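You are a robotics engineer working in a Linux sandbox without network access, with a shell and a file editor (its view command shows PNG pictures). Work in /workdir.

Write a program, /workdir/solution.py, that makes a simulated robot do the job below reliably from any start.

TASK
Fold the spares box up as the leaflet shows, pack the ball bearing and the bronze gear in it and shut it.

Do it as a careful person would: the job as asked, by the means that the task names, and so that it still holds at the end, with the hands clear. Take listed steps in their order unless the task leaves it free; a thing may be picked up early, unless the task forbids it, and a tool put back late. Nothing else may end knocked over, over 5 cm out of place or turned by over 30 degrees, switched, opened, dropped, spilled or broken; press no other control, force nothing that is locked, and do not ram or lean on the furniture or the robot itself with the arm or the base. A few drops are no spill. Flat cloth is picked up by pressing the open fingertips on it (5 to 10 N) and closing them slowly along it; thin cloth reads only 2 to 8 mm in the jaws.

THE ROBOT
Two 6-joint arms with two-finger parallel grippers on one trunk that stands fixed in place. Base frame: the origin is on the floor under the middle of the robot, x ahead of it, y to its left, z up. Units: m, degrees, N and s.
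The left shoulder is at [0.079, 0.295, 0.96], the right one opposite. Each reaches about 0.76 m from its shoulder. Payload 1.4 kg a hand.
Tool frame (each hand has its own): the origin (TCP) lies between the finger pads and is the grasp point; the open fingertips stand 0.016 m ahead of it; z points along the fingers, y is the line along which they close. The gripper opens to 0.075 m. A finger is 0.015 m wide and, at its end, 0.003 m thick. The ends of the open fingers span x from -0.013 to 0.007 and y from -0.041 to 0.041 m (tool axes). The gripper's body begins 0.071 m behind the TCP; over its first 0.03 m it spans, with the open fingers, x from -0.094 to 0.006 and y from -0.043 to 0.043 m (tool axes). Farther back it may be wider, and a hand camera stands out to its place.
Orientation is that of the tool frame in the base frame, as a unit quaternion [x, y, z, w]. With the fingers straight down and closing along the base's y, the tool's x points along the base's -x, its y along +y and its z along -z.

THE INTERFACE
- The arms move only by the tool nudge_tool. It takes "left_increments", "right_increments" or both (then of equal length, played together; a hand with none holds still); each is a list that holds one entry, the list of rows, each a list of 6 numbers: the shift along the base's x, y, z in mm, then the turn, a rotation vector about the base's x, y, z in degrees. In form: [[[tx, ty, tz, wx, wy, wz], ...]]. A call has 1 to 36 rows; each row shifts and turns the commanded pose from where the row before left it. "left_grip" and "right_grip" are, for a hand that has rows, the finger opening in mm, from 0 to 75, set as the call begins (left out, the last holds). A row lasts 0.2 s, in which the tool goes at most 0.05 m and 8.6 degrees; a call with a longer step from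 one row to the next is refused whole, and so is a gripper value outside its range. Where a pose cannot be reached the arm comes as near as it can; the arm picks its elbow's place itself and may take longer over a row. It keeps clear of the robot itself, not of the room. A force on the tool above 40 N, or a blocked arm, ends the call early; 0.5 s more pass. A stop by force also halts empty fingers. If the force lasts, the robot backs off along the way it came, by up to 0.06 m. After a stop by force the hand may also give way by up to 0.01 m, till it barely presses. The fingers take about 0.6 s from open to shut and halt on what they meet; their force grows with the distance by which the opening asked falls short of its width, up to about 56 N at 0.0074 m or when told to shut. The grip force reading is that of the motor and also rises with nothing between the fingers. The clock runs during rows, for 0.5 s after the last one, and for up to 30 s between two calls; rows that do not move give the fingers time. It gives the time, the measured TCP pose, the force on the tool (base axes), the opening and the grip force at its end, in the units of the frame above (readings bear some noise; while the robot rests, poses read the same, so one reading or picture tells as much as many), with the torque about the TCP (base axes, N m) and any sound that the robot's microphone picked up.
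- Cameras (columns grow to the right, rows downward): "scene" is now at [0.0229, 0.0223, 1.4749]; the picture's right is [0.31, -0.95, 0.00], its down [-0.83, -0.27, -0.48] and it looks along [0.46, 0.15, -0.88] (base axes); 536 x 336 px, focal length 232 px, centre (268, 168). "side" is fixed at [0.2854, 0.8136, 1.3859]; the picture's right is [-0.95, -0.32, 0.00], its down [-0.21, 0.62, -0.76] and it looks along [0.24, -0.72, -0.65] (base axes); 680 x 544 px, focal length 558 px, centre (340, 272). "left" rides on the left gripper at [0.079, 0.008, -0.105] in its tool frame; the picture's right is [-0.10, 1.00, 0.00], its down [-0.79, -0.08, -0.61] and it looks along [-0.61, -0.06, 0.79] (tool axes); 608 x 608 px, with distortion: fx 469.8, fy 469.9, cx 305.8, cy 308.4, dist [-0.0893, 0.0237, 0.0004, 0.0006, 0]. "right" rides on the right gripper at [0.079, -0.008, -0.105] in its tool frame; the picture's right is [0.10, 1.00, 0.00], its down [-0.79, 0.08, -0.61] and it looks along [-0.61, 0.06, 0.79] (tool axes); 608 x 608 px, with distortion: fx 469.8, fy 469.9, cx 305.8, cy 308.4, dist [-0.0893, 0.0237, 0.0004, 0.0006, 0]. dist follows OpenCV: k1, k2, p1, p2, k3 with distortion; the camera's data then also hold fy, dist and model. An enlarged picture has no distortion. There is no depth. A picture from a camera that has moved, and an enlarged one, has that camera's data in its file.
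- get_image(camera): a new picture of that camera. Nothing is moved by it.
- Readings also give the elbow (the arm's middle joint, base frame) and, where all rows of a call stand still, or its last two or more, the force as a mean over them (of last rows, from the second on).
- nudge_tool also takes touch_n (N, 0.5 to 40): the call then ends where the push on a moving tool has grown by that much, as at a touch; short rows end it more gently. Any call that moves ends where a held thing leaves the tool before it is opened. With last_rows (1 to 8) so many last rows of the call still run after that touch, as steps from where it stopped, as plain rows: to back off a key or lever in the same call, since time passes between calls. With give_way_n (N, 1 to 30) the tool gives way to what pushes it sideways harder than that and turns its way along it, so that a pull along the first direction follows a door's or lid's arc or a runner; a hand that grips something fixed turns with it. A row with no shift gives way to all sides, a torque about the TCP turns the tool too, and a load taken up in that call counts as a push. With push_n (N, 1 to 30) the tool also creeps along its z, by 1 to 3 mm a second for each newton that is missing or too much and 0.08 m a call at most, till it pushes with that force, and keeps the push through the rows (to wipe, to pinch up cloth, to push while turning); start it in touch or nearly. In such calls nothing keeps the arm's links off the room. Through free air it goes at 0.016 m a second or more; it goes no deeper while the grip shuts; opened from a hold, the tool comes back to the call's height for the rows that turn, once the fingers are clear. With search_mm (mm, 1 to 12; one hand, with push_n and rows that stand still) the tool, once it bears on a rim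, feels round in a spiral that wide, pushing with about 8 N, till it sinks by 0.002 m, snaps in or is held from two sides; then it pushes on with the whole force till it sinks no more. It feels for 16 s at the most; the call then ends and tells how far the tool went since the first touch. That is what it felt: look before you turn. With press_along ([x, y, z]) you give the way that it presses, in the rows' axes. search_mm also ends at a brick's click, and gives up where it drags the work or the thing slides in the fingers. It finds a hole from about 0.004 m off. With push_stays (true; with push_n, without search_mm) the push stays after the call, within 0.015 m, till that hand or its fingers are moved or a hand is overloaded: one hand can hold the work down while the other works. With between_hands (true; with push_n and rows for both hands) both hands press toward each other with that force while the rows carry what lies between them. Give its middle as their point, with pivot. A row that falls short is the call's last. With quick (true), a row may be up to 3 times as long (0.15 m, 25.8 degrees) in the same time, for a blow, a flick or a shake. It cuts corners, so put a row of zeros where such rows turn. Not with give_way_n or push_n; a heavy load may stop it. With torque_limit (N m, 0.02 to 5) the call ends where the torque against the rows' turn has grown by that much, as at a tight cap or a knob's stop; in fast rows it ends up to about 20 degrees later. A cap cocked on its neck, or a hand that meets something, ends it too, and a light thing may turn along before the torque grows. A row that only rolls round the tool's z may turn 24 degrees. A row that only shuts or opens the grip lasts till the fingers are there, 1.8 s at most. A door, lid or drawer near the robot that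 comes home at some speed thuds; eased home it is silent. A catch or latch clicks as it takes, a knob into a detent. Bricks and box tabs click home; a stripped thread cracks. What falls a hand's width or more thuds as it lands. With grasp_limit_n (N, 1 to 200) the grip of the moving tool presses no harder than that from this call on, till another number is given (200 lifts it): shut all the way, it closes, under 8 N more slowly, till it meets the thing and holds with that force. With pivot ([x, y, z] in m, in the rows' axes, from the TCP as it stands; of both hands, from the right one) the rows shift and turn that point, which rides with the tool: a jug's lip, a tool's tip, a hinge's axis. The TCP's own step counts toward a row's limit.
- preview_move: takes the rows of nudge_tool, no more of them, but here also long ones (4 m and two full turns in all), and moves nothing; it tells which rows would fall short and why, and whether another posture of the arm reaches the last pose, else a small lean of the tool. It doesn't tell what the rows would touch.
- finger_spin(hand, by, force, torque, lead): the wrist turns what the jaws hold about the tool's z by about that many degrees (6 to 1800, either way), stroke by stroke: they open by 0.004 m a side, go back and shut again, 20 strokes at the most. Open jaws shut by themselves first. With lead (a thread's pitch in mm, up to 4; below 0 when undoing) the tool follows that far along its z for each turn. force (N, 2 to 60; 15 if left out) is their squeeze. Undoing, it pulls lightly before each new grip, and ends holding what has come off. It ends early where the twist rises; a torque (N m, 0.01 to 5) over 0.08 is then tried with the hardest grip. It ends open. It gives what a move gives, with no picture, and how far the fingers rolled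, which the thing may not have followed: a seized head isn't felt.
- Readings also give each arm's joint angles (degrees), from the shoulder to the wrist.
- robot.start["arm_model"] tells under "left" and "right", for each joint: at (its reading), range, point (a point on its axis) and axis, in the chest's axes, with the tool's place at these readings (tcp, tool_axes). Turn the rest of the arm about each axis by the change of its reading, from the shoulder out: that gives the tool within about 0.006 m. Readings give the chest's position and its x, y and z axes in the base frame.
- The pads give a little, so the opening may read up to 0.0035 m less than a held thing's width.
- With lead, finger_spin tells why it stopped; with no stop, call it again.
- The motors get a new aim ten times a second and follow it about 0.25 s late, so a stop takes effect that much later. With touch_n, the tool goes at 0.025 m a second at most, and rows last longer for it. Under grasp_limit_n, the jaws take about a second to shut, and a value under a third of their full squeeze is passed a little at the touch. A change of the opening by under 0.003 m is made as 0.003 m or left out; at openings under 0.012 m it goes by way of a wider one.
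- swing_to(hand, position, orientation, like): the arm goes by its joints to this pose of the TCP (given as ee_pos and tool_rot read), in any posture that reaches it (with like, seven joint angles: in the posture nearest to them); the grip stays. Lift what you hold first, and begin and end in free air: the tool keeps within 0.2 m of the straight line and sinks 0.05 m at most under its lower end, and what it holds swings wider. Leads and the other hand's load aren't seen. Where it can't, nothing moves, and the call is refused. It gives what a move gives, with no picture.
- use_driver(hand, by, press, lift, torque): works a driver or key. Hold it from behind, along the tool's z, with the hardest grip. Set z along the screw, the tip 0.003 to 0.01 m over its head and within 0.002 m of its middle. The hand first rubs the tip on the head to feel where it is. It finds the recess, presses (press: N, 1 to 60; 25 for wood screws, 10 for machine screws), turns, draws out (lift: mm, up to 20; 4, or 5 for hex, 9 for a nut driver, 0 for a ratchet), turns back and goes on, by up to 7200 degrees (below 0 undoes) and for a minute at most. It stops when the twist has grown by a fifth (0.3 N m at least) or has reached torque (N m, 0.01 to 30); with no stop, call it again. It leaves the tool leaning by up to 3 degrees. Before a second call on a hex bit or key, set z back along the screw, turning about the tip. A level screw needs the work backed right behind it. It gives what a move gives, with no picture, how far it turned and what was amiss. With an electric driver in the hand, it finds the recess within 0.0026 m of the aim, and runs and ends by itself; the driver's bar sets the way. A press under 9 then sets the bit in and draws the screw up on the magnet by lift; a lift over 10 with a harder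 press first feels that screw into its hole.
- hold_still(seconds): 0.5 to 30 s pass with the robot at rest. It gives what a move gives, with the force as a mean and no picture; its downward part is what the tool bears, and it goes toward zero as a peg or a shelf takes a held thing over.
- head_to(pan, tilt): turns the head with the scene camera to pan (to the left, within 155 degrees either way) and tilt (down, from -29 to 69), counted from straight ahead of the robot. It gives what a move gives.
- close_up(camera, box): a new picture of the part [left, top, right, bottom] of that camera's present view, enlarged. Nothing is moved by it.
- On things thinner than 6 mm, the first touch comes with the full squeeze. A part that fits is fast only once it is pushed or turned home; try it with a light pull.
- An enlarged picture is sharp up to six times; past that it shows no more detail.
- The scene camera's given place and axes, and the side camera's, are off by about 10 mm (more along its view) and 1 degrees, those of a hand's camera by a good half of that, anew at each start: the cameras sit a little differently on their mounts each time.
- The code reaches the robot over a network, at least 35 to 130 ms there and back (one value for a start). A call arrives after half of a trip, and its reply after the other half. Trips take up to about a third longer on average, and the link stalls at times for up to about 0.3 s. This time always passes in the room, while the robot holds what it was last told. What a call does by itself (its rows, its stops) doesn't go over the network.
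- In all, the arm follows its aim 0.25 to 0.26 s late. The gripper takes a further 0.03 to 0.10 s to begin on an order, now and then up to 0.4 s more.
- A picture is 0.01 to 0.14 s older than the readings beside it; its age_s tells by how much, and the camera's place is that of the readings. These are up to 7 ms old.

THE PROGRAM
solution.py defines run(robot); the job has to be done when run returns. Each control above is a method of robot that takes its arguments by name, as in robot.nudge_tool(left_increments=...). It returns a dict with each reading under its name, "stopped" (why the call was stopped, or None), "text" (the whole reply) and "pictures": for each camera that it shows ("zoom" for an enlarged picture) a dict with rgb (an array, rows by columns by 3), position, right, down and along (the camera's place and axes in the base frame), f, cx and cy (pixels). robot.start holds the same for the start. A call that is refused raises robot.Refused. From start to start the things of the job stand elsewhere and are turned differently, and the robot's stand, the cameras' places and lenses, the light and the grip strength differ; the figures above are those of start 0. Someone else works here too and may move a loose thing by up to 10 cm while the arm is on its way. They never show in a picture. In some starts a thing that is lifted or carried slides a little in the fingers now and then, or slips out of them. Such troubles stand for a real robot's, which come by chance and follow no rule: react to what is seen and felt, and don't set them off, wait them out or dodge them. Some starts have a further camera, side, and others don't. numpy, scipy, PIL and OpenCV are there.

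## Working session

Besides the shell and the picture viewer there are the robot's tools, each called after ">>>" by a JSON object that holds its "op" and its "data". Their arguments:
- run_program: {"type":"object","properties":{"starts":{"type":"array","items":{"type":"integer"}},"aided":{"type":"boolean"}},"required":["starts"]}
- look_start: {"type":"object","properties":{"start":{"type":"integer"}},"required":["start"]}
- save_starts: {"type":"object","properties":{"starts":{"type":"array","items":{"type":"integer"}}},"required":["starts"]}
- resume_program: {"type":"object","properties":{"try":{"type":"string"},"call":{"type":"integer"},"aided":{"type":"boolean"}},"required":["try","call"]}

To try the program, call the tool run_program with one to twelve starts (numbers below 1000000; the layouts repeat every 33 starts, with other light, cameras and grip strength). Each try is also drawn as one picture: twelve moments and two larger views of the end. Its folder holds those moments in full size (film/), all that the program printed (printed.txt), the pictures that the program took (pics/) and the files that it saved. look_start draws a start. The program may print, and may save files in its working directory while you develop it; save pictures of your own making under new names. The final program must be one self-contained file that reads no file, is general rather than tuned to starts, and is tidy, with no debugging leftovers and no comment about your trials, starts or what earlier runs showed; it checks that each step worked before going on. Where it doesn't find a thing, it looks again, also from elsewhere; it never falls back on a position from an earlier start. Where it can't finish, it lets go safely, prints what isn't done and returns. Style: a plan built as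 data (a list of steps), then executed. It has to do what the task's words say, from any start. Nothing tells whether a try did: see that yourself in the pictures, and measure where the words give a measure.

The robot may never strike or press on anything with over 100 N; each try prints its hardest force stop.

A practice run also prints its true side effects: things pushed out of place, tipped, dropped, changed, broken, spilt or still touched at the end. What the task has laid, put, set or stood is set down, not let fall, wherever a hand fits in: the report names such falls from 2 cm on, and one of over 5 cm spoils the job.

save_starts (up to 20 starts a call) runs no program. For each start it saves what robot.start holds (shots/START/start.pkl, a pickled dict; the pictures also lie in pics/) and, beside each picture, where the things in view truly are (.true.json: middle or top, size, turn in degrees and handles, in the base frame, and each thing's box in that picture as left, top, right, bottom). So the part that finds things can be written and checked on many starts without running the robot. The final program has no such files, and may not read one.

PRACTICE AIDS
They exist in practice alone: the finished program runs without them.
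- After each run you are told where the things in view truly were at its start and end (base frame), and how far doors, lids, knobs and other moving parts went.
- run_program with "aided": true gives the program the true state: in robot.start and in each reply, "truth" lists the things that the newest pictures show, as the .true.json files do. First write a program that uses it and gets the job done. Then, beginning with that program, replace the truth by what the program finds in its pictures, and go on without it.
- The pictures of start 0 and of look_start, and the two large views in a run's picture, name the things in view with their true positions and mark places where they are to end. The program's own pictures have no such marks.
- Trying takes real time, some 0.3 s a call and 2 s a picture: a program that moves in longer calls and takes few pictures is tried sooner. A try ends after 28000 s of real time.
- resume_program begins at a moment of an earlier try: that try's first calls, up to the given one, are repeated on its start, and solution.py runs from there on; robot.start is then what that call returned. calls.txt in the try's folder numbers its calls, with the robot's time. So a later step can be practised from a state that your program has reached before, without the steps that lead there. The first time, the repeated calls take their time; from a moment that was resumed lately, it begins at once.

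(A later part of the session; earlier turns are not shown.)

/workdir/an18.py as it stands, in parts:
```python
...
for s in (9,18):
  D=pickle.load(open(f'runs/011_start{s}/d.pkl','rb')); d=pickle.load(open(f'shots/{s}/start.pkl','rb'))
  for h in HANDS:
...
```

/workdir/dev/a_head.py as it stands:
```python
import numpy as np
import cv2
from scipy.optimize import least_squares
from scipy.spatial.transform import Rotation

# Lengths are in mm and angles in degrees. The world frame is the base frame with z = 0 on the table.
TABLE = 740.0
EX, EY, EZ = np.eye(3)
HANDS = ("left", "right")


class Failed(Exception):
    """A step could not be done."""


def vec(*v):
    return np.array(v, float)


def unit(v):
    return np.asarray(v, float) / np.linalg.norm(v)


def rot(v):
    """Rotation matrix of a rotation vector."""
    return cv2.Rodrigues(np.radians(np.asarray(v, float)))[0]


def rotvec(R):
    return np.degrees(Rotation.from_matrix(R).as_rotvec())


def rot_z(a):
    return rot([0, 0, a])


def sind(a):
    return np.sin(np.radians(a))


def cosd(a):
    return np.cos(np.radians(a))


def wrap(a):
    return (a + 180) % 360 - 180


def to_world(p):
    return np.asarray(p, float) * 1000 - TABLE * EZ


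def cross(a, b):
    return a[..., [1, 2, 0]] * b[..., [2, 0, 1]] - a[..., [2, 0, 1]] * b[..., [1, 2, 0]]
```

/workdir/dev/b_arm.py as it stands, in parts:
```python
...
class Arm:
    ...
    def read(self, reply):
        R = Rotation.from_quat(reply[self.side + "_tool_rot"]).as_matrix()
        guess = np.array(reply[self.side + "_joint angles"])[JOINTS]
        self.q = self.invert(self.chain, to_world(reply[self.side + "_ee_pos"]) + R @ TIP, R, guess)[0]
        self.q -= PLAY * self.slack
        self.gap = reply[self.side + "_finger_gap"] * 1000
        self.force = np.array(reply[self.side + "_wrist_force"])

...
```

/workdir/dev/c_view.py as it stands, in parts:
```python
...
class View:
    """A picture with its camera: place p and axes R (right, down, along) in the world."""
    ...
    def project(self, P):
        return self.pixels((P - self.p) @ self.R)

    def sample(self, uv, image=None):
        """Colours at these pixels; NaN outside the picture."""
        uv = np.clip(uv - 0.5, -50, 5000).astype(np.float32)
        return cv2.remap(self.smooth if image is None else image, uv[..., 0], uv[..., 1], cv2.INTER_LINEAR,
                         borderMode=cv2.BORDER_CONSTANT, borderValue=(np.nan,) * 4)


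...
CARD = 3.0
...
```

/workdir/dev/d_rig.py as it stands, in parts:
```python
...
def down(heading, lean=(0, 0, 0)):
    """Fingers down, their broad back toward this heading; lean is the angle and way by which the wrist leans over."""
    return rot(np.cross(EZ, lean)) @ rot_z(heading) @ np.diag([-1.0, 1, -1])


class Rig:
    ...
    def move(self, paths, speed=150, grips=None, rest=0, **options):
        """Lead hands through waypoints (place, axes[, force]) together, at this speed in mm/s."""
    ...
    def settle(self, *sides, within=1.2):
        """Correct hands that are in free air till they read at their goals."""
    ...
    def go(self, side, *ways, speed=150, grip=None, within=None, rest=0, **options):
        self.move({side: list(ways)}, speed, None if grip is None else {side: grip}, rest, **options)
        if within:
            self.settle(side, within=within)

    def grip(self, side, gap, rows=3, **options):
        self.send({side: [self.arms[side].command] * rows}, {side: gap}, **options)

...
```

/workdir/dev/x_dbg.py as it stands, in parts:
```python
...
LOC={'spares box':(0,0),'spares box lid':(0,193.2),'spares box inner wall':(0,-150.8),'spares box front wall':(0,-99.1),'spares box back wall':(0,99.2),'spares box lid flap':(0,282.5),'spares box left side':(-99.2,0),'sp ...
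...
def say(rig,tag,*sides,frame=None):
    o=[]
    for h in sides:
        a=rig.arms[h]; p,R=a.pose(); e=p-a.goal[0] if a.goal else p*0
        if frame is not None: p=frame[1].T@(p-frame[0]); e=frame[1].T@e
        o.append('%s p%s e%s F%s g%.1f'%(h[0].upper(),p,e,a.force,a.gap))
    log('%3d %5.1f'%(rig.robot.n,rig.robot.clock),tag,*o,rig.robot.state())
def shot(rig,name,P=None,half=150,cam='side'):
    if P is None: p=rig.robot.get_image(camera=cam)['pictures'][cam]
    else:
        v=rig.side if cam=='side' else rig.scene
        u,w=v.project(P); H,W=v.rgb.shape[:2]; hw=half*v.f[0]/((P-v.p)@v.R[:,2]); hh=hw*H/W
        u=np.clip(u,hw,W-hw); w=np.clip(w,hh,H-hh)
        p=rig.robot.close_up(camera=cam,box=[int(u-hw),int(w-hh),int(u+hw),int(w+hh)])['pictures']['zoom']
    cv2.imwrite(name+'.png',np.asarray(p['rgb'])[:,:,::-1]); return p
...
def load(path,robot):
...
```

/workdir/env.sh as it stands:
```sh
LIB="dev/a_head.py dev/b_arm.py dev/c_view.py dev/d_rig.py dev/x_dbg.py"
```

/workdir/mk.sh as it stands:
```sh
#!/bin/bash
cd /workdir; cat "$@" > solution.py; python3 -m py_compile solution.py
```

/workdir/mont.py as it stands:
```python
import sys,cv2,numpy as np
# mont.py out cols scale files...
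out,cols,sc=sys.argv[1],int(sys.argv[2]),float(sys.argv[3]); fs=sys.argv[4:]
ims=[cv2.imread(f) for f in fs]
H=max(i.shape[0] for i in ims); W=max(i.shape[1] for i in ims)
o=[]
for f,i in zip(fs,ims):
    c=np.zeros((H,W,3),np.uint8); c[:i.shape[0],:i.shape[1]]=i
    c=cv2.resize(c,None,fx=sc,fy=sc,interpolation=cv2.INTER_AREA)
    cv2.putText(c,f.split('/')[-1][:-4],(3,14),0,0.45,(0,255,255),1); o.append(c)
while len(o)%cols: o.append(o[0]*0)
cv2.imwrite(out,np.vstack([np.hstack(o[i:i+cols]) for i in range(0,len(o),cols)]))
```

>>> {"op": "resume_program", "data": {"try": "012_start6", "call": 56, "aided": true}}

```text
start 6: the program crashed; ended at 112 s after 19 calls; force stops 0; side effects: spares box is still touched; picture: runs/014_start6/film.png
truly, at the start (base frame, m): spares box middle [0.448, 0.044, 0.741], turned -16.0 degrees; ball bearing middle [0.58, -0.178, 0.749], turned -97.0 degrees; spares box inside top [0.449, 0.046, 0.743], turned -16.0 degrees; bronze gear middle [0.361, -0.182, 0.748], turned 30.0 degrees; spares box left side middle [0.353, 0.072, 0.741], turned to 0.0 degrees (shut 90.0, open 0.0); spares box left back ear middle [0.382, 0.167, 0.741], turned to 0.0 degrees (shut 90.0, open 0.0); spares box inner wall middle [0.406, -0.101, 0.741], turned to 0.0 degrees (shut 90.0, open 0.0); spares box left front ear middle [0.325, -0.026, 0.741], turned to -0.0 degrees (shut 90.0, open 0.0); spares box wall top middle [0.413, -0.076, 0.741], turned to -0.0 degrees (shut 90.0, open 0.0); spares box front wall middle [0.42, -0.051, 0.741], turned to -0.0 degrees (shut 90.0, open 0.0); spares box back wall middle [0.477, 0.139, 0.741], turned to -0.0 degrees (shut 90.0, open 0.0); spares box left lid wing middle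 [0.419, 0.257, 0.741], turned to 0.0 degrees (shut 90.0, open 0.0); spares box right front ear middle [0.515, -0.082, 0.741], turned to -0.0 degrees (shut 90.0, open 0.0); spares box lid middle [0.503, 0.229, 0.741], turned to 0.0 degrees (shut 90.0, open 0.0); spares box right side middle [0.544, 0.016, 0.741], turned to 0.0 degrees (shut 90.0, open 0.0); spares box right back ear middle [0.571, 0.111, 0.741], turned to 0.0 degrees (shut 90.0, open 0.0)
truly, at the end (base frame, m): spares box middle [0.445, 0.046, 0.741], turned -17.0 degrees; spares box inside top [0.445, 0.047, 0.743], turned -17.0 degrees; bronze gear middle [0.361, -0.182, 0.748], turned 30.0 degrees; spares box lid middle [0.501, 0.231, 0.742], turned to -0.0 degrees (shut 90.0, open 0.0); spares box left side middle [0.35, 0.074, 0.742], turned to 0.4 degrees (shut 90.0, open 0.0); spares box left front ear middle [0.32, -0.023, 0.742], turned to 0.0 degrees (shut 90.0, open 0.0); spares box right lid wing middle [0.587, 0.208, 0.742], turned to -0.0 degrees (shut 90.0, open 0.0); spares box back wall middle [0.473, 0.141, 0.741], turned to 0.0 degrees (shut 90.0, open 0.0); spares box left lid wing middle [0.416, 0.259, 0.742], turned to 0.1 degrees (shut 90.0, open 0.0); spares box front wall middle [0.416, -0.049, 0.741], turned to 0.0 degrees (shut 90.0, open 0.0); spares box lid flap middle [0.526, 0.316, 0.742], turned to -0.0 degrees (shut 90.0, open 0.0); spares box wall top middle [0.408, -0.074, 0.742], turned to -0.0 degrees (shut 90.0, open 0.0); spares box left back ear middle [0.378, 0.169, 0.742], turned to 0.0 degrees (shut 90.0, open 0.0); spares box right back ear middle [0.568, 0.111, 0.742], turned to 0.2 degrees (shut 90.0, open 0.0); spares box inner wall middle [0.401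, -0.099, 0.742], turned to -0.0 degrees (shut 90.0, open 0.0); spares box right side middle [0.539, 0.017, 0.742], turned to 0.1 degrees (shut 90.0, open 0.0)
truly, parts that move: spares box left side turns from 90 (shut) to 0 (open) degrees: 0 at the start, 0 to 6.5 on the way, 0.4 at the end; spares box left back ear turns from 90 (shut) to 0 (open) degrees: 0 at the start, 0 to 0 on the way, 0 at the end; spares box inner wall turns from 90 (shut) to 0 (open) degrees: 0 at the start, 0 to 0 on the way, -0 at the end; spares box left front ear turns from 90 (shut) to 0 (open) degrees: -0 at the start, -0 to -0 on the way, 0 at the end; spares box wall top turns from 90 (shut) to 0 (open) degrees: -0 at the start, -0 to -0 on the way, -0 at the end; spares box front wall turns from 90 (shut) to 0 (open) degrees: -0 at the start, -0 to -0 on the way, 0 at the end; spares box back wall turns from 90 (shut) to 0 (open) degrees: -0 at the start, -0 to 0.1 on the way, 0 at the end; spares box left lid wing turns from 90 (shut) to 0 (open) degrees: 0 at the start, 0 to 0.1 on the way, 0.1 at the end
Traceback (most recent call last):
  File "solution.py", line 574, in run
    rig.go('right',pose(r,rig.arms['right'].gap),speed=30,rest=2); look('roll %d'%r,'right')
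    ~~~~~~^^^^^^^^^^^^^^^^^^^^^^^^^^^^^^^^^^^^^^^^^^^^^^^^^^^^^^^
  File "solution.py", line 451, in go
    self.move({side: list(ways)}, speed, None if grip is None else {side: grip}, rest, **options)
    ~~~~~~~~~^^^^^^^^^^^^^^^^^^^^^^^^^^^^^^^^^^^^^^^^^^^^^^^^^^^^^^^^^^^^^^^^^^^^^^^^^^^^^^^^^^^^
  File "solution.py", line 422, in move
    raise Failed(f"the {side} hand cannot reach {np.round(p1)} {np.round(q)}")
<run_path>.Failed: the right hand cannot reach [368.  36.   9.] [ 44.  85.  15.  88.  77. -29.]
```

```bash
cd /workdir; ./L; d=$(ls -d runs/* | tail -1); python3 mont.py /tmp/m.png 3 0.6 $d/h0[0-5].png
```

```text
/workdir/runs/014_start6
 66 105.4 down R p[-91.4 -32.8   1.6] e[-2.  -2.8  0.5] F[-0.4 -2.7 14. ] g74.9 box [448, 44, 1] -16.0
 69 107.9 squeeze R p[-89.7 -32.3   1.4] e[-3.8 -2.3  0.2] F[-1.9  0.2 12.4] g68.4 box [447, 44, 1] -17.0
 72 109.8 roll 3 R p[-89.4 -32.    4. ] e[-3.3 -2.  -0.8] F[-5.  -2.3 11.1] g68.0 box [447, 44, 1] -17.0 LS 6
 75 111.8 roll 8 R p[-81.9 -31.4   6. ] e[ 3.7 -1.4 -1.8] F[-1.7 -1.3 11. ] g48.3 box [445, 46, 1] -17.0
```

View /tmp/m.png

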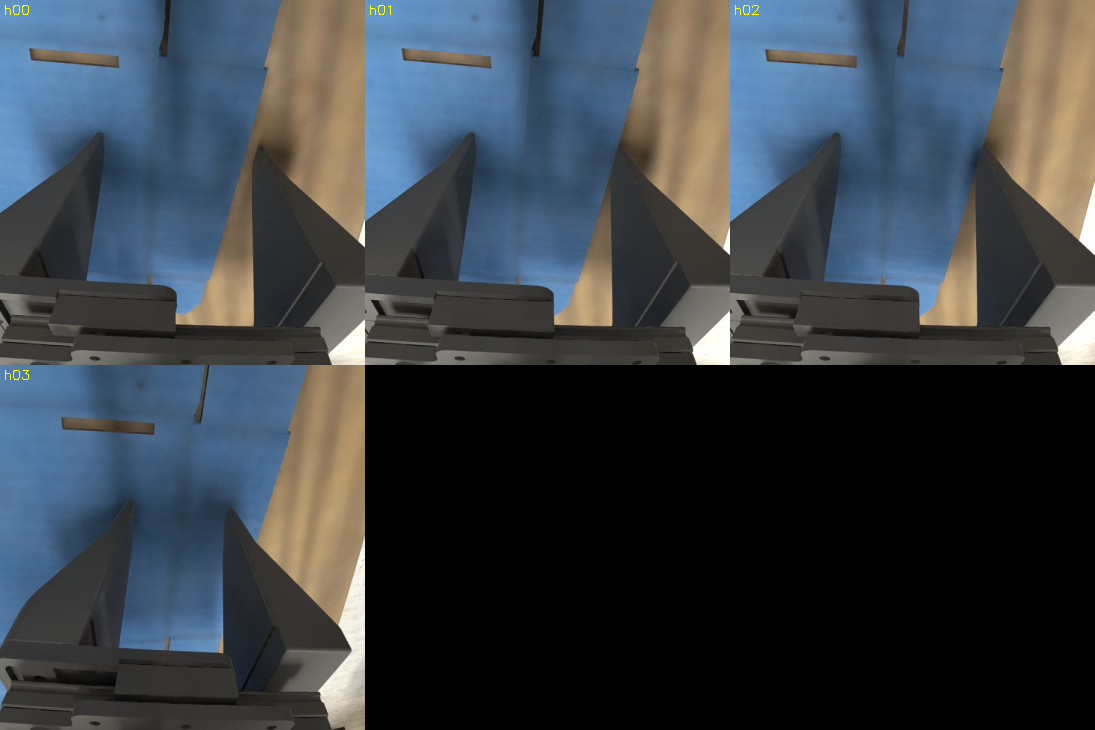

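```bash
cd /workdir; cat > dev/f2.py <<'E'
def run(robot):
    rig,robot=load('/workdir/runs/012_start6/cal.pkl',robot); rig.robot=robot
    c,yaw=rig.c,rig.yaw; Rb=rot_z(yaw); B=lambda *p: c+Rb@vec(*p); D=lambda *p: Rb@vec(*p); fr=(c,Rb)
    k=[0]
    def look(tag,*h):
        cv2.imwrite('h%02d.png'%k[0],np.asarray(robot.get_image(camera='right')['pictures']['right']['rgb'])[:,:,::-1]); k[0]+=1; say(rig,tag,*h,frame=fr)
    RL=down(yaw-30,D(0,20,0))
    def pose(roll,gap,ax=-52,f=18,z=4.5):
        R=rot(D(0,roll,0))@down(yaw+90,D(0,-12,0)); y=R[:,1]*np.sign(R[:,1]@D(1,0,0))
        return B(ax,-40,z)-y*gap/2,R,-f*EZ
    rig.move({'left':[(B(0,180,30),RL)],'right':[pose(-3,75,f=0,z=25)]},grips={'left':0,'right':75}); rig.settle(*HANDS)
    rig.go('right',pose(-3,75,f=0),pose(-3,75),speed=50); look('down','right')
    rig.go('right',pose(-3,68),grip=0,grasp_limit_n=10,rest=5); look('squeeze','right')
    for r in (1,4,7,10,14,18):
        rig.go('right',pose(r,rig.arms['right'].gap),speed=30,rest=2); look('roll %d'%r,'right')
    rig.grip('right',60); look('open','right')
    robot.hold_still(seconds=10); look('later','right')
E
. env.sh; ./mk.sh $LIB dev/f2.py
```

```text
(no output)
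```

>>> {"op": "resume_program", "data": {"try": "012_start6", "call": 56, "aided": true}}

```text
start 6: the program ran to its end; ended at 127 s after 24 calls; force stops 0; side effects: spares box is still touched; spares box left side is still touched; picture: runs/015_start6/film.png
truly, at the start (base frame, m): spares box middle [0.448, 0.044, 0.741], turned -16.0 degrees; ball bearing middle [0.58, -0.178, 0.749], turned -97.0 degrees; spares box inside top [0.449, 0.046, 0.743], turned -16.0 degrees; bronze gear middle [0.361, -0.182, 0.748], turned 30.0 degrees; spares box left side middle [0.353, 0.072, 0.741], turned to 0.0 degrees (shut 90.0, open 0.0); spares box left back ear middle [0.382, 0.167, 0.741], turned to 0.0 degrees (shut 90.0, open 0.0); spares box inner wall middle [0.406, -0.101, 0.741], turned to 0.0 degrees (shut 90.0, open 0.0); spares box left front ear middle [0.325, -0.026, 0.741], turned to -0.0 degrees (shut 90.0, open 0.0); spares box wall top middle [0.413, -0.076, 0.741], turned to -0.0 degrees (shut 90.0, open 0.0); spares box front wall middle [0.42, -0.051, 0.741], turned to -0.0 degrees (shut 90.0, open 0.0); spares box back wall middle [0.477, 0.139, 0.741], turned to -0.0 degrees (shut 90.0, open 0.0); spares box left lid wing middle [0.419, 0.257, 0.741], turned to 0.0 degrees (shut 90.0, open 0.0); spares box right front ear middle [0.515, -0.082, 0.741], turned to -0.0 degrees (shut 90.0, open 0.0); spares box lid middle [0.503, 0.229, 0.741], turned to 0.0 degrees (shut 90.0, open 0.0); spares box right side middle [0.544, 0.016, 0.741], turned to 0.0 degrees (shut 90.0, open 0.0); spares box right back ear middle [0.571, 0.111, 0.741], turned to 0.0 degrees (shut 90.0, open 0.0)
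truly, at the end (base frame, m): spares box middle [0.446, 0.045, 0.741], turned -17.0 degrees; spares box inside top [0.447, 0.046, 0.743], turned -17.0 degrees; bronze gear middle [0.361, -0.182, 0.748], turned 30.0 degrees; spares box lid middle [0.502, 0.23, 0.742], turned to -0.0 degrees (shut 90.0, open 0.0); spares box left side middle [0.354, 0.073, 0.753], turned to 29.3 degrees (shut 90.0, open 0.0); spares box left front ear middle [0.325, -0.025, 0.753], turned to 0.0 degrees (shut 90.0, open 0.0); spares box back wall middle [0.475, 0.14, 0.741], turned to 0.0 degrees (shut 90.0, open 0.0); spares box right lid wing middle [0.588, 0.207, 0.742], turned to -0.0 degrees (shut 90.0, open 0.0); spares box front wall middle [0.418, -0.05, 0.742], turned to 0.0 degrees (shut 90.0, open 0.0); spares box left lid wing middle [0.418, 0.258, 0.741], turned to 0.0 degrees (shut 90.0, open 0.0); spares box lid flap middle [0.528, 0.315, 0.742], turned to -0.0 degrees (shut 90.0, open 0.0); spares box wall top middle [0.41, -0.075, 0.742], turned to -0.0 degrees (shut 90.0, open 0.0); spares box left back ear middle [0.383, 0.167, 0.752], turned to 0.0 degrees (shut 90.0, open 0.0); spares box inner wall middle [0.403, -0.1, 0.742], turned to -0.0 degrees (shut 90.0, open 0.0); spares box right back ear middle [0.57, 0.111, 0.742], turned to 0.0 degrees (shut 90.0, open 0.0); spares box right side middle [0.541, 0.016, 0.742], turned to 0.0 degrees (shut 90.0, open 0.0)
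truly, parts that move: spares box left side turns from 90 (shut) to 0 (open) degrees: 0 at the start, 0 to 29.3 on the way, 29.3 at the end; spares box left back ear turns from 90 (shut) to 0 (open) degrees: 0 at the start, 0 to 0 on the way, 0 at the end; spares box inner wall turns from 90 (shut) to 0 (open) degrees: 0 at the start, 0 to 0 on the way, -0 at the end; spares box left front ear turns from 90 (shut) to 0 (open) degrees: -0 at the start, -0 to -0 on the way, 0 at the end; spares box wall top turns from 90 (shut) to 0 (open) degrees: -0 at the start, -0 to -0 on the way, -0 at the end; spares box front wall turns from 90 (shut) to 0 (open) degrees: -0 at the start, -0 to -0 on the way, 0 at the end; spares box back wall turns from 90 (shut) to 0 (open) degrees: -0 at the start, -0 to -0 on the way, 0 at the end; spares box left lid wing turns from 90 (shut) to 0 (open) degrees: 0 at the start, 0 to 0 on the way, 0 at the end
```

```bash
cd /workdir; ./L; d=$(ls -d runs/* | tail -1); python3 mont.py /tmp/m.png 4 0.5 $d/h0[1-8].png
```

```text
/workdir/runs/015_start6
 62 102.2 down R p[-91.7 -45.1   1.9] e[-2.3 -5.1 -0.6] F[ 1.  -2.5 23.7] g74.9 box [448, 44, 1] -16.0
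 64 104.6 squeeze R p[-91.9 -44.6   1.2] e[-5.9 -4.6 -1.5] F[-4.4 -1.1 20.5] g65.0 box [446, 45, 1] -17.0
 66 106.4 roll 1 R p[-91.3 -44.3   2.7] e[-6.8 -4.3 -2.3] F[-6.3 -0.4 20.9] g65.0 box [446, 45, 1] -17.0 LS 3
 68 108.2 roll 4 R p[-91.1 -44.4   4.7] e[-6.7 -4.4 -2.1] F[-5.1 -0.7 20.4] g64.6 box [446, 45, 1] -17.0 LS 8
 70 110.1 roll 7 R p[-90.4 -44.2   6.3] e[-6.4 -4.2 -2.1] F[-6.5 -0.8 20.1] g64.2 box [446, 45, 1] -17.0 LS 12
 72 111.9 roll 10 R p[-89.7 -44.2   7.8] e[-6.1 -4.2 -2.3] F[-6.5 -1.8 21. ] g63.8 box [446, 45, 1] -17.0 LS 16
 74 113.7 roll 14 R p[-89.  -44.3  10.3] e[-6.1 -4.3 -1.9] F[-5.8 -0.6 21.1] g61.6 box [446, 45, 1] -17.0 LS 23
 76 115.5 roll 18 R p[-87.6 -44.2  12.4] e[-6.3 -4.2 -1.6] F[-6.1 -1.1 21.3] g60.8 box [446, 45, 1] -17.0 LS 29
 78 116.7 open R p[-87.6 -44.2  12.5] e[-6.3 -4.2 -1.5] F[-5.5 -1.  20. ] g60.8 box [446, 45, 1] -17.0 LS 29
 80 127.3 later R p[-87.6 -44.2  12.5] e[-6.3 -4.2 -1.5] F[-5.5 -1.  20. ] g60.8 box [446, 45, 1] -17.0 LS 29
```

View /tmp/m.png

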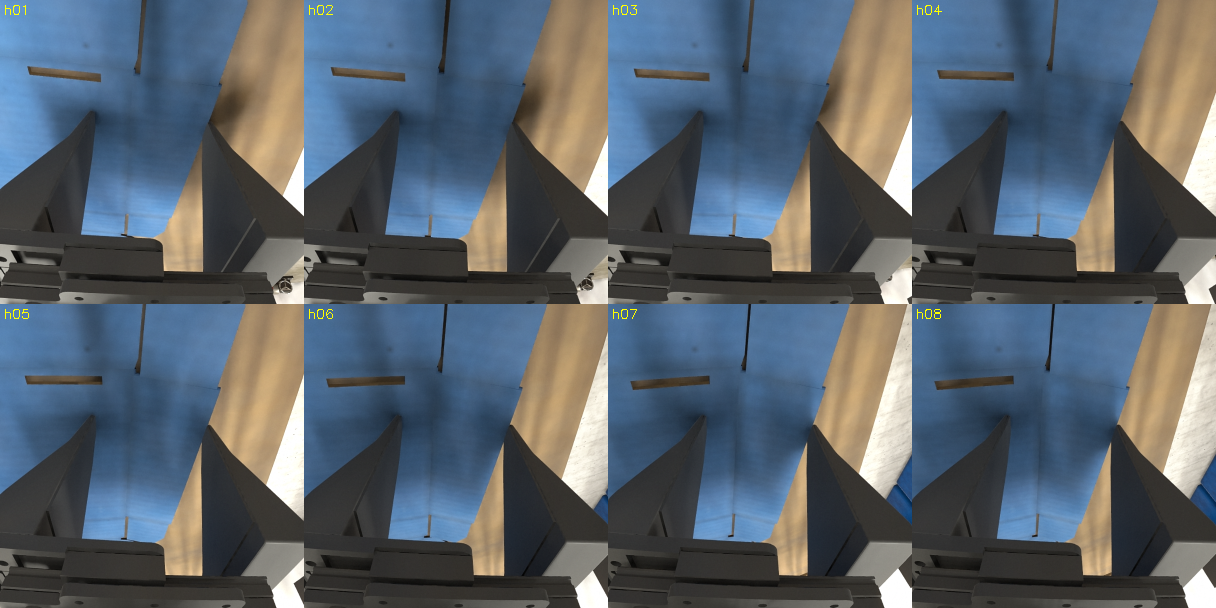

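```bash
cd /workdir; cat > dev/f3.py <<'E'
def run(robot):
    rig,robot=load('/workdir/runs/012_start6/cal.pkl',robot); rig.robot=robot
    c,yaw=rig.c,rig.yaw; Rb=rot_z(yaw); B=lambda *p: c+Rb@vec(*p); D=lambda *p: Rb@vec(*p); fr=(c,Rb)
    k=[0]
    def look(tag,*h,cam='right'):
        if cam=='side': shot(rig,'h%02d'%k[0],B(-40,0,40),200)
        else: cv2.imwrite('h%02d.png'%k[0],np.asarray(robot.get_image(camera=cam)['pictures'][cam]['rgb'])[:,:,::-1])
        k[0]+=1; say(rig,tag,*h,frame=fr)
    RL=down(yaw-60,D(0,25,0))
    def pose(roll,gap,ax=-52,f=18,z=4.5):
        R=rot(D(0,roll,0))@down(yaw+90,D(0,-15,0)); y=R[:,1]*np.sign(R[:,1]@D(1,0,0))
        return B(ax,-40,z)-y*gap/2,R,-f*EZ
    rig.move({'left':[(B(0,180,30),RL)],'right':[pose(-3,75,f=0,z=25)]},grips={'left':0,'right':75}); rig.settle(*HANDS)
    rig.go('right',pose(-3,75,f=0),pose(-3,75),speed=50)
    rig.go('right',pose(-3,68),grip=0,grasp_limit_n=10,rest=5); look('squeeze','right')
    rig.go('right',*[pose(r,g) for r,g in((4,67),(10,66),(18,64),(24,60))],speed=30,rest=2); look('roll','right')
    rig.grip('right',75); look('open','right')
    robot.hold_still(seconds=10); look('later','right')
    RR=down(yaw+90,D(-25,-15,0))
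    rig.go('right',(B(-90,-40,50),RR),(B(-145,-40,30),RR),grasp_limit_n=200); rig.go('right',(B(-140,-40,5),RR),grip=0,within=1.5)
    rig.go('left',(B(0,50,30),RL),(B(0,50,5),RL),(B(0,50,5),RL,-15*EZ)); look('hold','left','right',cam='side')
    rig.go('right',(B(-118,-40,4),RR),speed=30); look('under','right')
    for a in (60,90,110,130,150):
        P=lambda a,r=30,o=4: (B(-76.4-r*cosd(a)-o*sind(a),-40,1.5+r*sind(a)-o*cosd(a)),RR)
        rig.go('right',*[P(b) for b in range(30,a+1,10)],speed=40); look('arc %d'%a,'right')
        rig.go('right',*[P(b) for b in range(a-10,19,-10)],speed=80); look('off','right')
    robot.hold_still(seconds=20); look('later','right',cam='side')
E
. env.sh; ./mk.sh $LIB dev/f3.py
```

```text
(no output)
```

>>> {"op": "resume_program", "data": {"try": "012_start6", "call": 56, "aided": true}}

```text
start 6: the program ran to its end; ended at 180 s after 40 calls; force stops 0; side effects: spares box is still touched; spares box left side is still touched; picture: runs/016_start6/film.png
truly, at the start (base frame, m): spares box middle [0.448, 0.044, 0.741], turned -16.0 degrees; ball bearing middle [0.58, -0.178, 0.749], turned -97.0 degrees; spares box inside top [0.449, 0.046, 0.743], turned -16.0 degrees; bronze gear middle [0.361, -0.182, 0.748], turned 30.0 degrees; spares box left side middle [0.353, 0.072, 0.741], turned to 0.0 degrees (shut 90.0, open 0.0); spares box left back ear middle [0.382, 0.167, 0.741], turned to 0.0 degrees (shut 90.0, open 0.0); spares box inner wall middle [0.406, -0.101, 0.741], turned to 0.0 degrees (shut 90.0, open 0.0); spares box left front ear middle [0.325, -0.026, 0.741], turned to -0.0 degrees (shut 90.0, open 0.0); spares box wall top middle [0.413, -0.076, 0.741], turned to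 -0.0 degrees (shut 90.0, open 0.0); spares box front wall middle [0.42, -0.051, 0.741], turned to -0.0 degrees (shut 90.0, open 0.0); spares box back wall middle [0.477, 0.139, 0.741], turned to -0.0 degrees (shut 90.0, open 0.0); spares box left lid wing middle [0.419, 0.257, 0.741], turned to 0.0 degrees (shut 90.0, open 0.0); spares box right front ear middle [0.515, -0.082, 0.741], turned to -0.0 degrees (shut 90.0, open 0.0); spares box lid middle [0.503, 0.229, 0.741], turned to 0.0 degrees (shut 90.0, open 0.0); spares box right side middle [0.544, 0.016, 0.741], turned to 0.0 degrees (shut 90.0, open 0.0); spares box right back ear middle [0.571, 0.111, 0.741], turned to 0.0 degrees (shut 90.0, open 0.0)
truly, at the end (base frame, m): spares box middle [0.45, 0.04, 0.741], turned -14.0 degrees; ball bearing middle [0.58, -0.178, 0.749], turned -97.0 degrees; spares box inside top [0.451, 0.041, 0.743], turned -14.0 degrees; bronze gear middle [0.361, -0.182, 0.748], turned 30.0 degrees; spares box left side middle [0.354, 0.063, 0.743], turned to 4.2 degrees (shut 90.0, open 0.0); spares box back wall middle [0.474, 0.136, 0.742], turned to 0.2 degrees (shut 90.0, open 0.0); spares box left front ear middle [0.33, -0.036, 0.743], turned to 0.0 degrees (shut 90.0, open 0.0); spares box right back ear middle [0.57, 0.112, 0.742], turned to 0.1 degrees (shut 90.0, open 0.0); spares box right side middle [0.547, 0.016, 0.742], turned to 0.1 degrees (shut 90.0, open 0.0); spares box left back ear middle [0.378, 0.159, 0.743], turned to 0.0 degrees (shut 90.0, open 0.0); spares box front wall middle [0.427, -0.057, 0.742], turned to 0.0 degrees (shut 90.0, open 0.0); spares box lid middle [0.496, 0.228, 0.742], turned to -0.2 degrees (shut 90.0, open 0.0); spares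 box wall top middle [0.421, -0.082, 0.742], turned to -0.0 degrees (shut 90.0, open 0.0); spares box inner wall middle [0.415, -0.107, 0.742], turned to -0.0 degrees (shut 90.0, open 0.0); spares box right lid wing middle [0.583, 0.209, 0.742], turned to -0.0 degrees (shut 90.0, open 0.0); spares box left lid wing middle [0.41, 0.251, 0.742], turned to 0.0 degrees (shut 90.0, open 0.0)
truly, parts that move: spares box left side turns from 90 (shut) to 0 (open) degrees: 0 at the start, 0 to 19.7 on the way, 4.2 at the end; spares box left back ear turns from 90 (shut) to 0 (open) degrees: 0 at the start, 0 to 0 on the way, 0 at the end; spares box inner wall turns from 90 (shut) to 0 (open) degrees: 0 at the start, 0 to 0 on the way, -0 at the end; spares box left front ear turns from 90 (shut) to 0 (open) degrees: -0 at the start, -0 to -0 on the way, 0 at the end; spares box wall top turns from 90 (shut) to 0 (open) degrees: -0 at the start, -0 to -0 on the way, -0 at the end; spares box front wall turns from 90 (shut) to 0 (open) degrees: -0 at the start, -0 to 0.1 on the way, 0 at the end; spares box back wall turns from 90 (shut) to 0 (open) degrees: -0 at the start, -0 to 0.2 on the way, 0.2 at the end; spares box left lid wing turns from 90 (shut) to 0 (open) degrees: 0 at the start, 0 to 0 on the way, 0 at the end
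```

```bash
cd /workdir; ./L; d=$(ls -d runs/* | tail -1); python3 mont.py /tmp/m.png 3 0.6 $d/h04.png $d/h05.png $d/h08.png $d/h12.png $d/h14.png $d/h16.png
```

```text
/workdir/runs/016_start6
 62 103.3 squeeze R p[-90.9 -44.2   1.8] e[-4.9 -4.2 -0.9] F[-2.8 -1.8 19.7] g66.1 box [446, 45, 1] -17.0
 64 106.2 roll R p[-74.1 -42.9  10.3] e[ 5.3 -2.9 -6.4] F[-2.8 -0.1 18.8] g35.0 box [445, 45, 1] -17.0 LS 6
 66 108.0 open R p[-90.2 -43.1  20. ] e[-10.8  -3.1   3.3] F[-2.6  1.3 23.2] g73.7 box [445, 45, 1] -17.0 LS 6
 68 118.6 later R p[-90.2 -43.1  20. ] e[-10.8  -3.1   3.3] F[-2.6  1.3 23.2] g73.7 box [445, 45, 1] -17.0 LS 6
 72 126.6 hold L p[-2.4 46.6  4. ] e[-2.4 -3.4 -1. ] F[-0.2  0.5 19.6] g0.0 R p[-140.3  -40.5    3. ] e[-0.3 -0.5 -2. ] F[-0.4  0.1  0.9] g0.0 box [445, 44, 1] -17.0 LS 6
 74 128.6 under R p[-126.2  -38.8    1.8] e[-8.2  1.2 -2.2] F[-4.7 -1.6  2.8] g0.0 box [445, 44, 1] -17.0 LS 6
 76 131.0 arc 60 R p[-120.8  -41.    12.6] e[-25.9  -1.  -12.9] F[-4.3  0.4 -3.1] g0.0 box [446, 42, 1] -16.0 LS 18
 78 133.1 off R p[-121.6  -42.7    2.1] e[-15.7  -2.7  -5.9] F[-1.9  0.1  2.1] g0.0 box [446, 42, 1] -16.0 LS 6
 80 135.7 arc 90 R p[-114.2  -46.2   13.4] e[-33.8  -6.2 -18.1] F[-6.9  0.4 -1.6] g0.0 box [450, 40, 1] -14.0 LS 20
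 82 138.3 off R p[-108.3  -41.     8.1] e[-2.3 -1.   0.1] F[-0.1 -0.8  2.2] g0.0 box [450, 40, 1] -14.0 LS 5
 84 141.4 arc 110 R p[-70.  -37.9  30.7] e[-0.1  2.1 -0.4] F[-1.4 -1.1  0. ] g0.0 box [450, 40, 1] -14.0 LS 5
 86 144.4 off R p[-106.1  -39.6    8.3] e[-0.2  0.4  0.3] F[ 0.5 -0.7  0.9] g0.0 box [450, 40, 1] -14.0 LS 5
 88 147.8 arc 130 R p[-61.6 -40.3  26.2] e[-1.5 -0.3 -0.8] F[-1.7 -1.5  0.5] g0.0 box [450, 40, 1] -14.0 LS 5
 90 151.3 off R p[-106.6  -39.8    8.1] e[-0.6  0.2  0.1] F[0.  0.4 1.6] g0.0 box [450, 40, 1] -14.0 LS 5
 92 155.1 arc 150 R p[-52.9 -39.5  20.1] e[-0.4  0.5  0.1] F[-1.9 -1.5  0.6] g0.0 box [450, 40, 1] -14.0 LS 5
 94 159.2 off R p[-106.5  -39.9    8.3] e[-0.5  0.1  0.3] F[0.1 0.4 1.5] g0.0 box [450, 40, 1] -14.0 LS 5
 96 179.8 later R p[-106.5  -39.9    8.3] e[-0.5  0.1  0.3] F[0.1 0.4 1.5] g0.0 box [450, 40, 1] -14.0 LS 4
```

View /tmp/m.png

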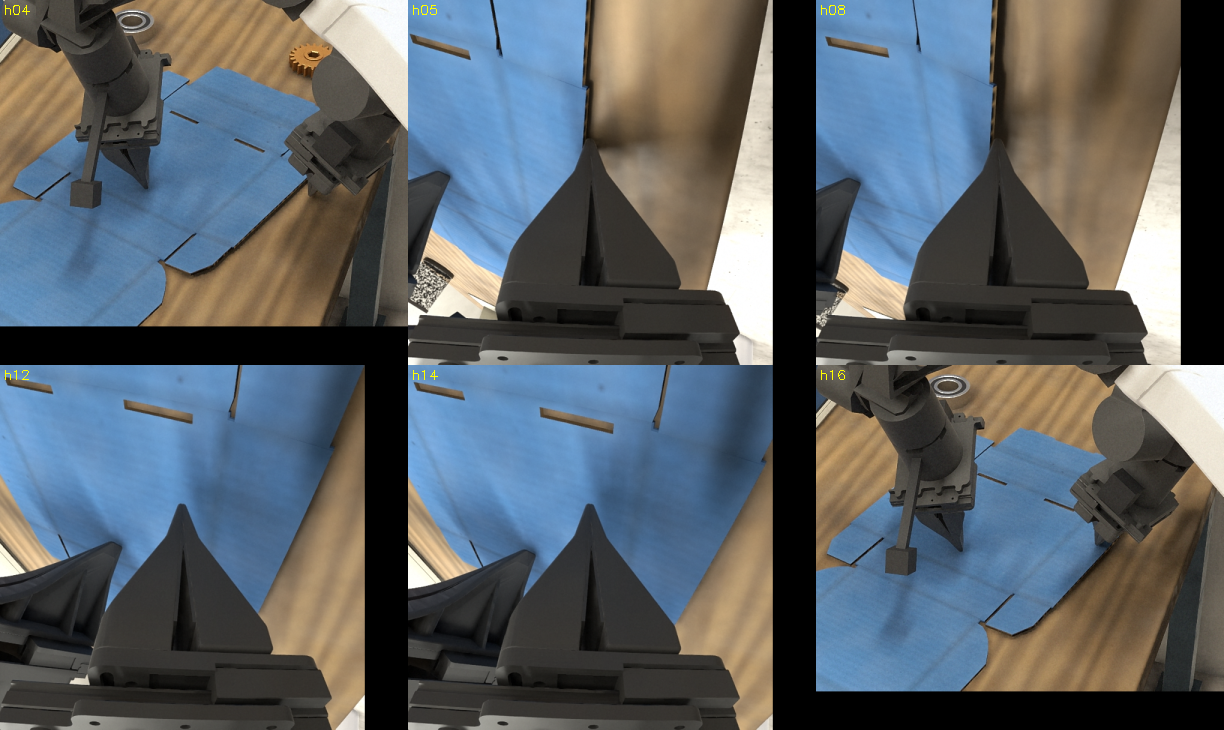

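```bash
cd /workdir
cat > top.py <<'E'
import sys,pickle,json
exec(open('dev/a_head.py').read()); exec(open('dev/c_view.py').read())
tiles=[]
for s in range(20):
    st=pickle.load(open(f'shots/{s}/start.pkl','rb')); v=View(st['pictures']['scene'])
    xs=np.arange(850,100,-3.);ys=np.arange(750,-550,-3.)
    P=np.stack(np.broadcast_arrays(xs[:,None],ys[None,:],0.),-1)
    im=np.nan_to_num(v.sample(v.project(P))).astype(np.uint8)[:,:,::-1].copy()
    for x in(300,400,500,600,700): cv2.line(im,(0,int((850-x)/3)),(12,int((850-x)/3)),(0,255,255),1); cv2.line(im,(244,int((850-x)/3)),(256,int((850-x)/3)),(0,255,255),1)
    for y in(300,-300): cv2.circle(im,(int((750-y)/3),int((850-60)/3)),int(520/3),(0,0,255),1)
    cv2.putText(im,str(s),(15,18),0,0.6,(0,255,255),2); tiles.append(im)
cv2.imwrite('/tmp/m.png',np.vstack([np.hstack(tiles[i:i+4]) for i in range(0,20,4)]))
E
python3 top.py
```

```text
(no output)
```

View /tmp/m.png

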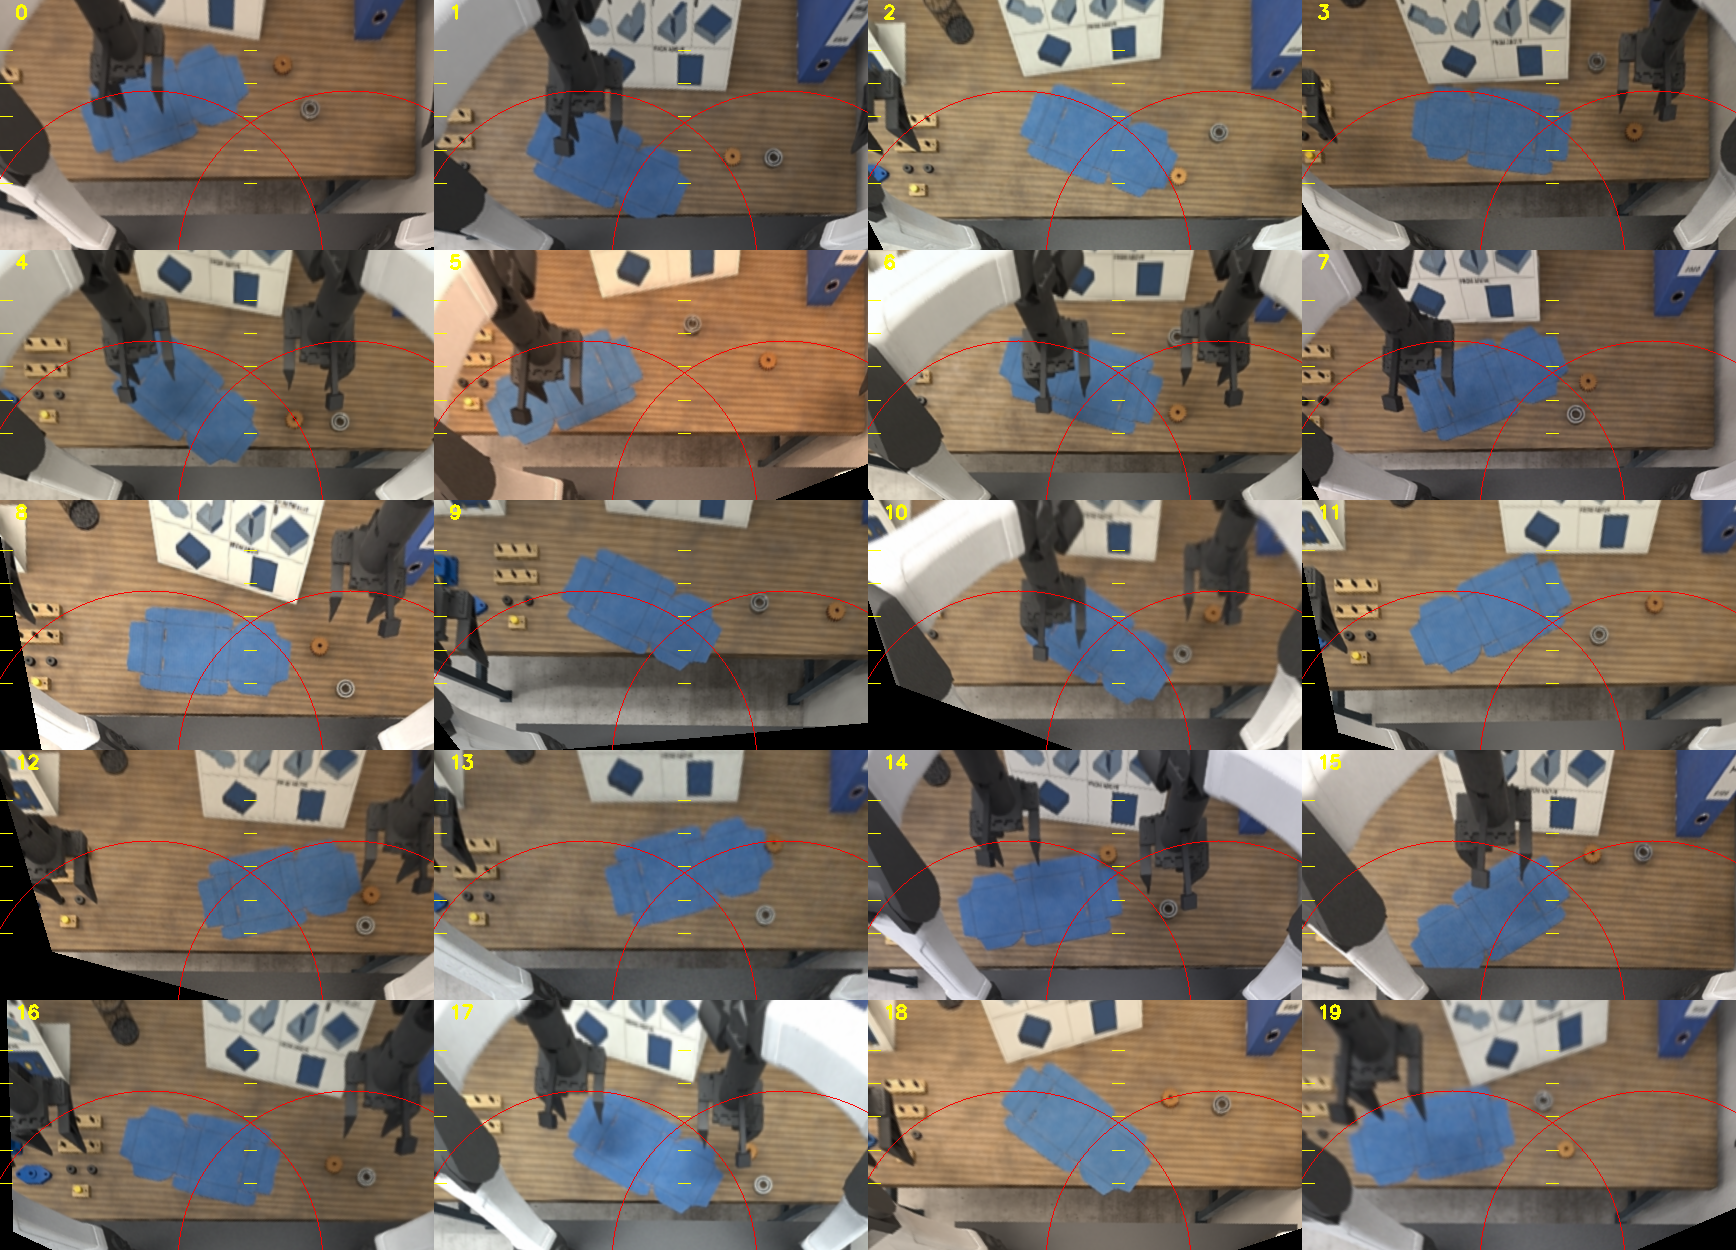

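```bash
cd /workdir; cat > dev/e_box.py <<'E'
# ---------------------------------------------------------------- the box

def mirrored(half):
    return half + [(-x, y) for x, y in half[::-1]]


# Panels of the flat blank: parent, a point on the crease, the direction away from the crease, and the outline.
PANELS = {
    "base": (None, (0, 0), (1, 0), mirrored([(76.4, -76.5), (76.4, 76.6)])),
    "front wall": ("base", (0, -76.5), (0, -1), mirrored([(78, -76.5), (78, -121.6)])),
    "wall top": ("front wall", (0, -121.6), (0, -1), mirrored([(73.5, -121.6), (73.5, -128.3)])),
    "inner wall": ("wall top", (0, -128.3), (0, -1), mirrored(
        [(73.2, -128.3), (70.6, -170.2), (60, -170.2), (57, -173.2), (27, -173.2), (24, -170.2)])),
    "back wall": ("base", (0, 76.6), (0, 1), mirrored([(76, 76.6), (76, 121.6)])),
    "lid": ("back wall", (0, 121.6), (0, 1), mirrored([(72, 121.6), (72, 264.5)])),
    "lid flap": ("lid", (0, 264.5), (0, 1), mirrored([(66, 264.5), (55.1, 299)])),
}
for hand, way in (("right", 1), ("left", -1)):
    for name, parent, crease, out, shape in (
            ("side", "base", (76.4, 0), (1, 0), [(76.4, -73.2), (121.3, -73.2), (121.3, 73.2), (76.4, 73.2)]),
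            ("front ear", hand + " side", (99.6, -73.2), (0, -1),
             [(79.9, -73.2), (79.9, -130.8), (109.5, -130.8), (119.3, -111), (119.3, -73.2)]),
            ("back ear", hand + " side", (99.6, 73.2), (0, 1),
             [(79.9, 73.2), (79.9, 124.9), (109.3, 124.9), (119.3, 104.9), (119.3, 73.2)]),
            ("lid wing", "lid", (72, 192), (1, 0),
             [(72, 127.6), (81.1, 130.1), (90.1, 137.8), (99.2, 150.4), (108.4, 168), (108.4, 242.7), (72, 256.2)])):
        PANELS[hand + " " + name] = (parent, (way * crease[0], crease[1]), (way * out[0], out[1]),
                                     [(way * x, y) for x, y in shape])


class Box:
    """Where the box lies, and how far each crease is folded."""

    def __init__(self, centre, yaw, angles=None):
        self.centre, self.yaw = vec(centre[0], centre[1], 0), yaw
        self.angles = {name: 0.0 for name in PANELS} | (angles or {})

    def folded(self, angles):
        return Box(self.centre, self.yaw, self.angles | angles)

    def frame(self, name):
        """R, t that take a panel's points from the flat blank to the world."""
        parent, crease, out, _ = PANELS[name]
        if parent is None:
            return rot_z(self.yaw), self.centre
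        R, t = self.frame(parent)
        turn, pivot = rot(self.angles[name] * vec(out[1], -out[0], 0)), vec(*crease, CARD / 2)
        return R @ turn, t + R @ (pivot - turn @ pivot)

    def at(self, name, *p):
        R, t = self.frame(name)
        return R @ vec(*p) + t

    def crease(self, name):
        """Origin and axes of a crease: away from it in the parent's plane, along it, and out of the parent's inner face."""
        parent, crease, out, _ = PANELS[name]
        R, t = self.frame(parent)
        return R @ vec(*crease, CARD / 2) + t, R @ np.array([[out[0], -out[1], 0], [out[1], out[0], 0], [0, 0, 1.0]])


E
cat >> dev/x_dbg.py <<'E'
def truth_box(spy,old=None):
    """Box from the newest truth"""
    T=spy.T; ang={k:T['spares box '+k]['now'] for k in PANELS if 'spares box '+k in T}
    b=Box((0,0),0,ang); A=[];B=[]
    for k in PANELS:
        n='spares box'+('' if k=='base' else ' '+k)
        if n in spy.fresh:
            x,y=LOC[n]; p=b.at(k,x,y,1.5); A.append(complex(*p[:2])); B.append(complex(*T[n]['centre'][:2])*1000)
    A=np.array(A);B=np.array(B)
    if len(A)<4: return old
    yaw=np.angle(((B-B.mean())*np.conj(A-A.mean())).sum()); c=B.mean()-A.mean()*np.exp(1j*yaw)
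    return Box((c.real,c.imag),np.degrees(yaw),ang)
class Lab:
    def __init__(s,robot,path):
        s.rig,s.robot=load('/workdir/runs/'+path+'.pkl',robot); s.rig.robot=s.robot; s.k=0
        for a in s.rig.arms.values():
            if a.tips_seen: a.tips_seen[0].rgb=a.tips_seen[0].smooth=None
        s.box=getattr(s.rig,'box',None) or Box(s.rig.c,s.rig.yaw)
    def B(s,*p): return s.box.at('base',*p)
    def D(s,*p): return rot_z(s.box.yaw)@vec(*p)
    def look(s,tag,*h,cam='side',at=(0,0,30),half=190,update=False):
        if cam in('side','scene'): shot(s.rig,'h%02d'%s.k,s.B(*at),half,cam)
        else: cv2.imwrite('h%02d.png'%s.k,np.asarray(s.robot.get_image(camera=cam)['pictures'][cam]['rgb'])[:,:,::-1])
        say(s.rig,'h%02d '%s.k+tag,*h,frame=(s.box.centre,rot_z(s.box.yaw))); s.k+=1
        if update: s.box=truth_box(s.robot,s.box)
    def save(s,name): s.rig.box=s.box; save(s.rig,s.rig,name)
E
sed -i 's#dev/d_rig.py#dev/d_rig.py dev/e_box.py#' env.sh
cat > M <<'E'
#!/bin/bash
# M cols scale idx... : montage of hNN pictures of the latest run
d=$(ls -d /workdir/runs/* | tail -1); c=$1; s=$2; shift 2; python3 /workdir/mont.py /tmp/m.png $c $s $(for i in "$@"; do printf "$d/h%02d.png " $i; done)
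E
chmod +x M
cat > dev/f4.py <<'E'
def run(robot):
    L=Lab(robot,'012_start6/cal'); rig=L.rig; B,D,look=L.B,L.D,L.look; h='left'; arm=rig.arms[h]
    R=down(L.box.yaw-30,D(-10,10,0))
    R=down(L.box.yaw,D(-10,0,0))
    rig.go(h,(B(0,0,30),R),grip=75,within=2); rig.go(h,(B(0,0,4),R),(B(0,0,4),R,-8*EZ),speed=50)
    rig.go(h,(vec(400,150,4),down(0,vec(-10,0,0)),-8*EZ),speed=60); look('dragged',h,update=True)
    rig.go(h,(arm.pose()[0]+30*EZ,arm.goal[1])); look('off',h,update=True); L.save('drag')
    o,C=L.box.crease('left side')
    def pose(roll,gap,ax=-24,f=25,z=1.5,fx=0):
        R=C@rot([0,-roll,0])@down(90); y=R[:,1]*np.sign(R[:,1]@C[:,0])
        return o+C@vec(ax,0,z)+y*gap/2,R,-f*EZ-fx*C[:,0]
    for top in (14,22,22):
        rig.go(h,pose(-3,75,f=0,z=15),grip=75,within=1.5)
        rig.go(h,pose(-3,75,f=0),pose(-3,75),speed=50)
        rig.go(h,pose(-3,68),grip=0,grasp_limit_n=16,rest=4); look('squeeze',h,cam=h)
        g=arm.gap
        for r in (top/2,top):
            rig.go(h,pose(r,arm.gap-3),speed=20,rest=2); look('roll %d'%r,h,cam=h)
        rig.go(h,pose(top,75,f=8),grip=75,rest=2); look('open',h,cam=h,update=True); o,C=L.box.crease('left side')
E
. env.sh; ./mk.sh $LIB dev/f4.py
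```

```text
(no output)
```

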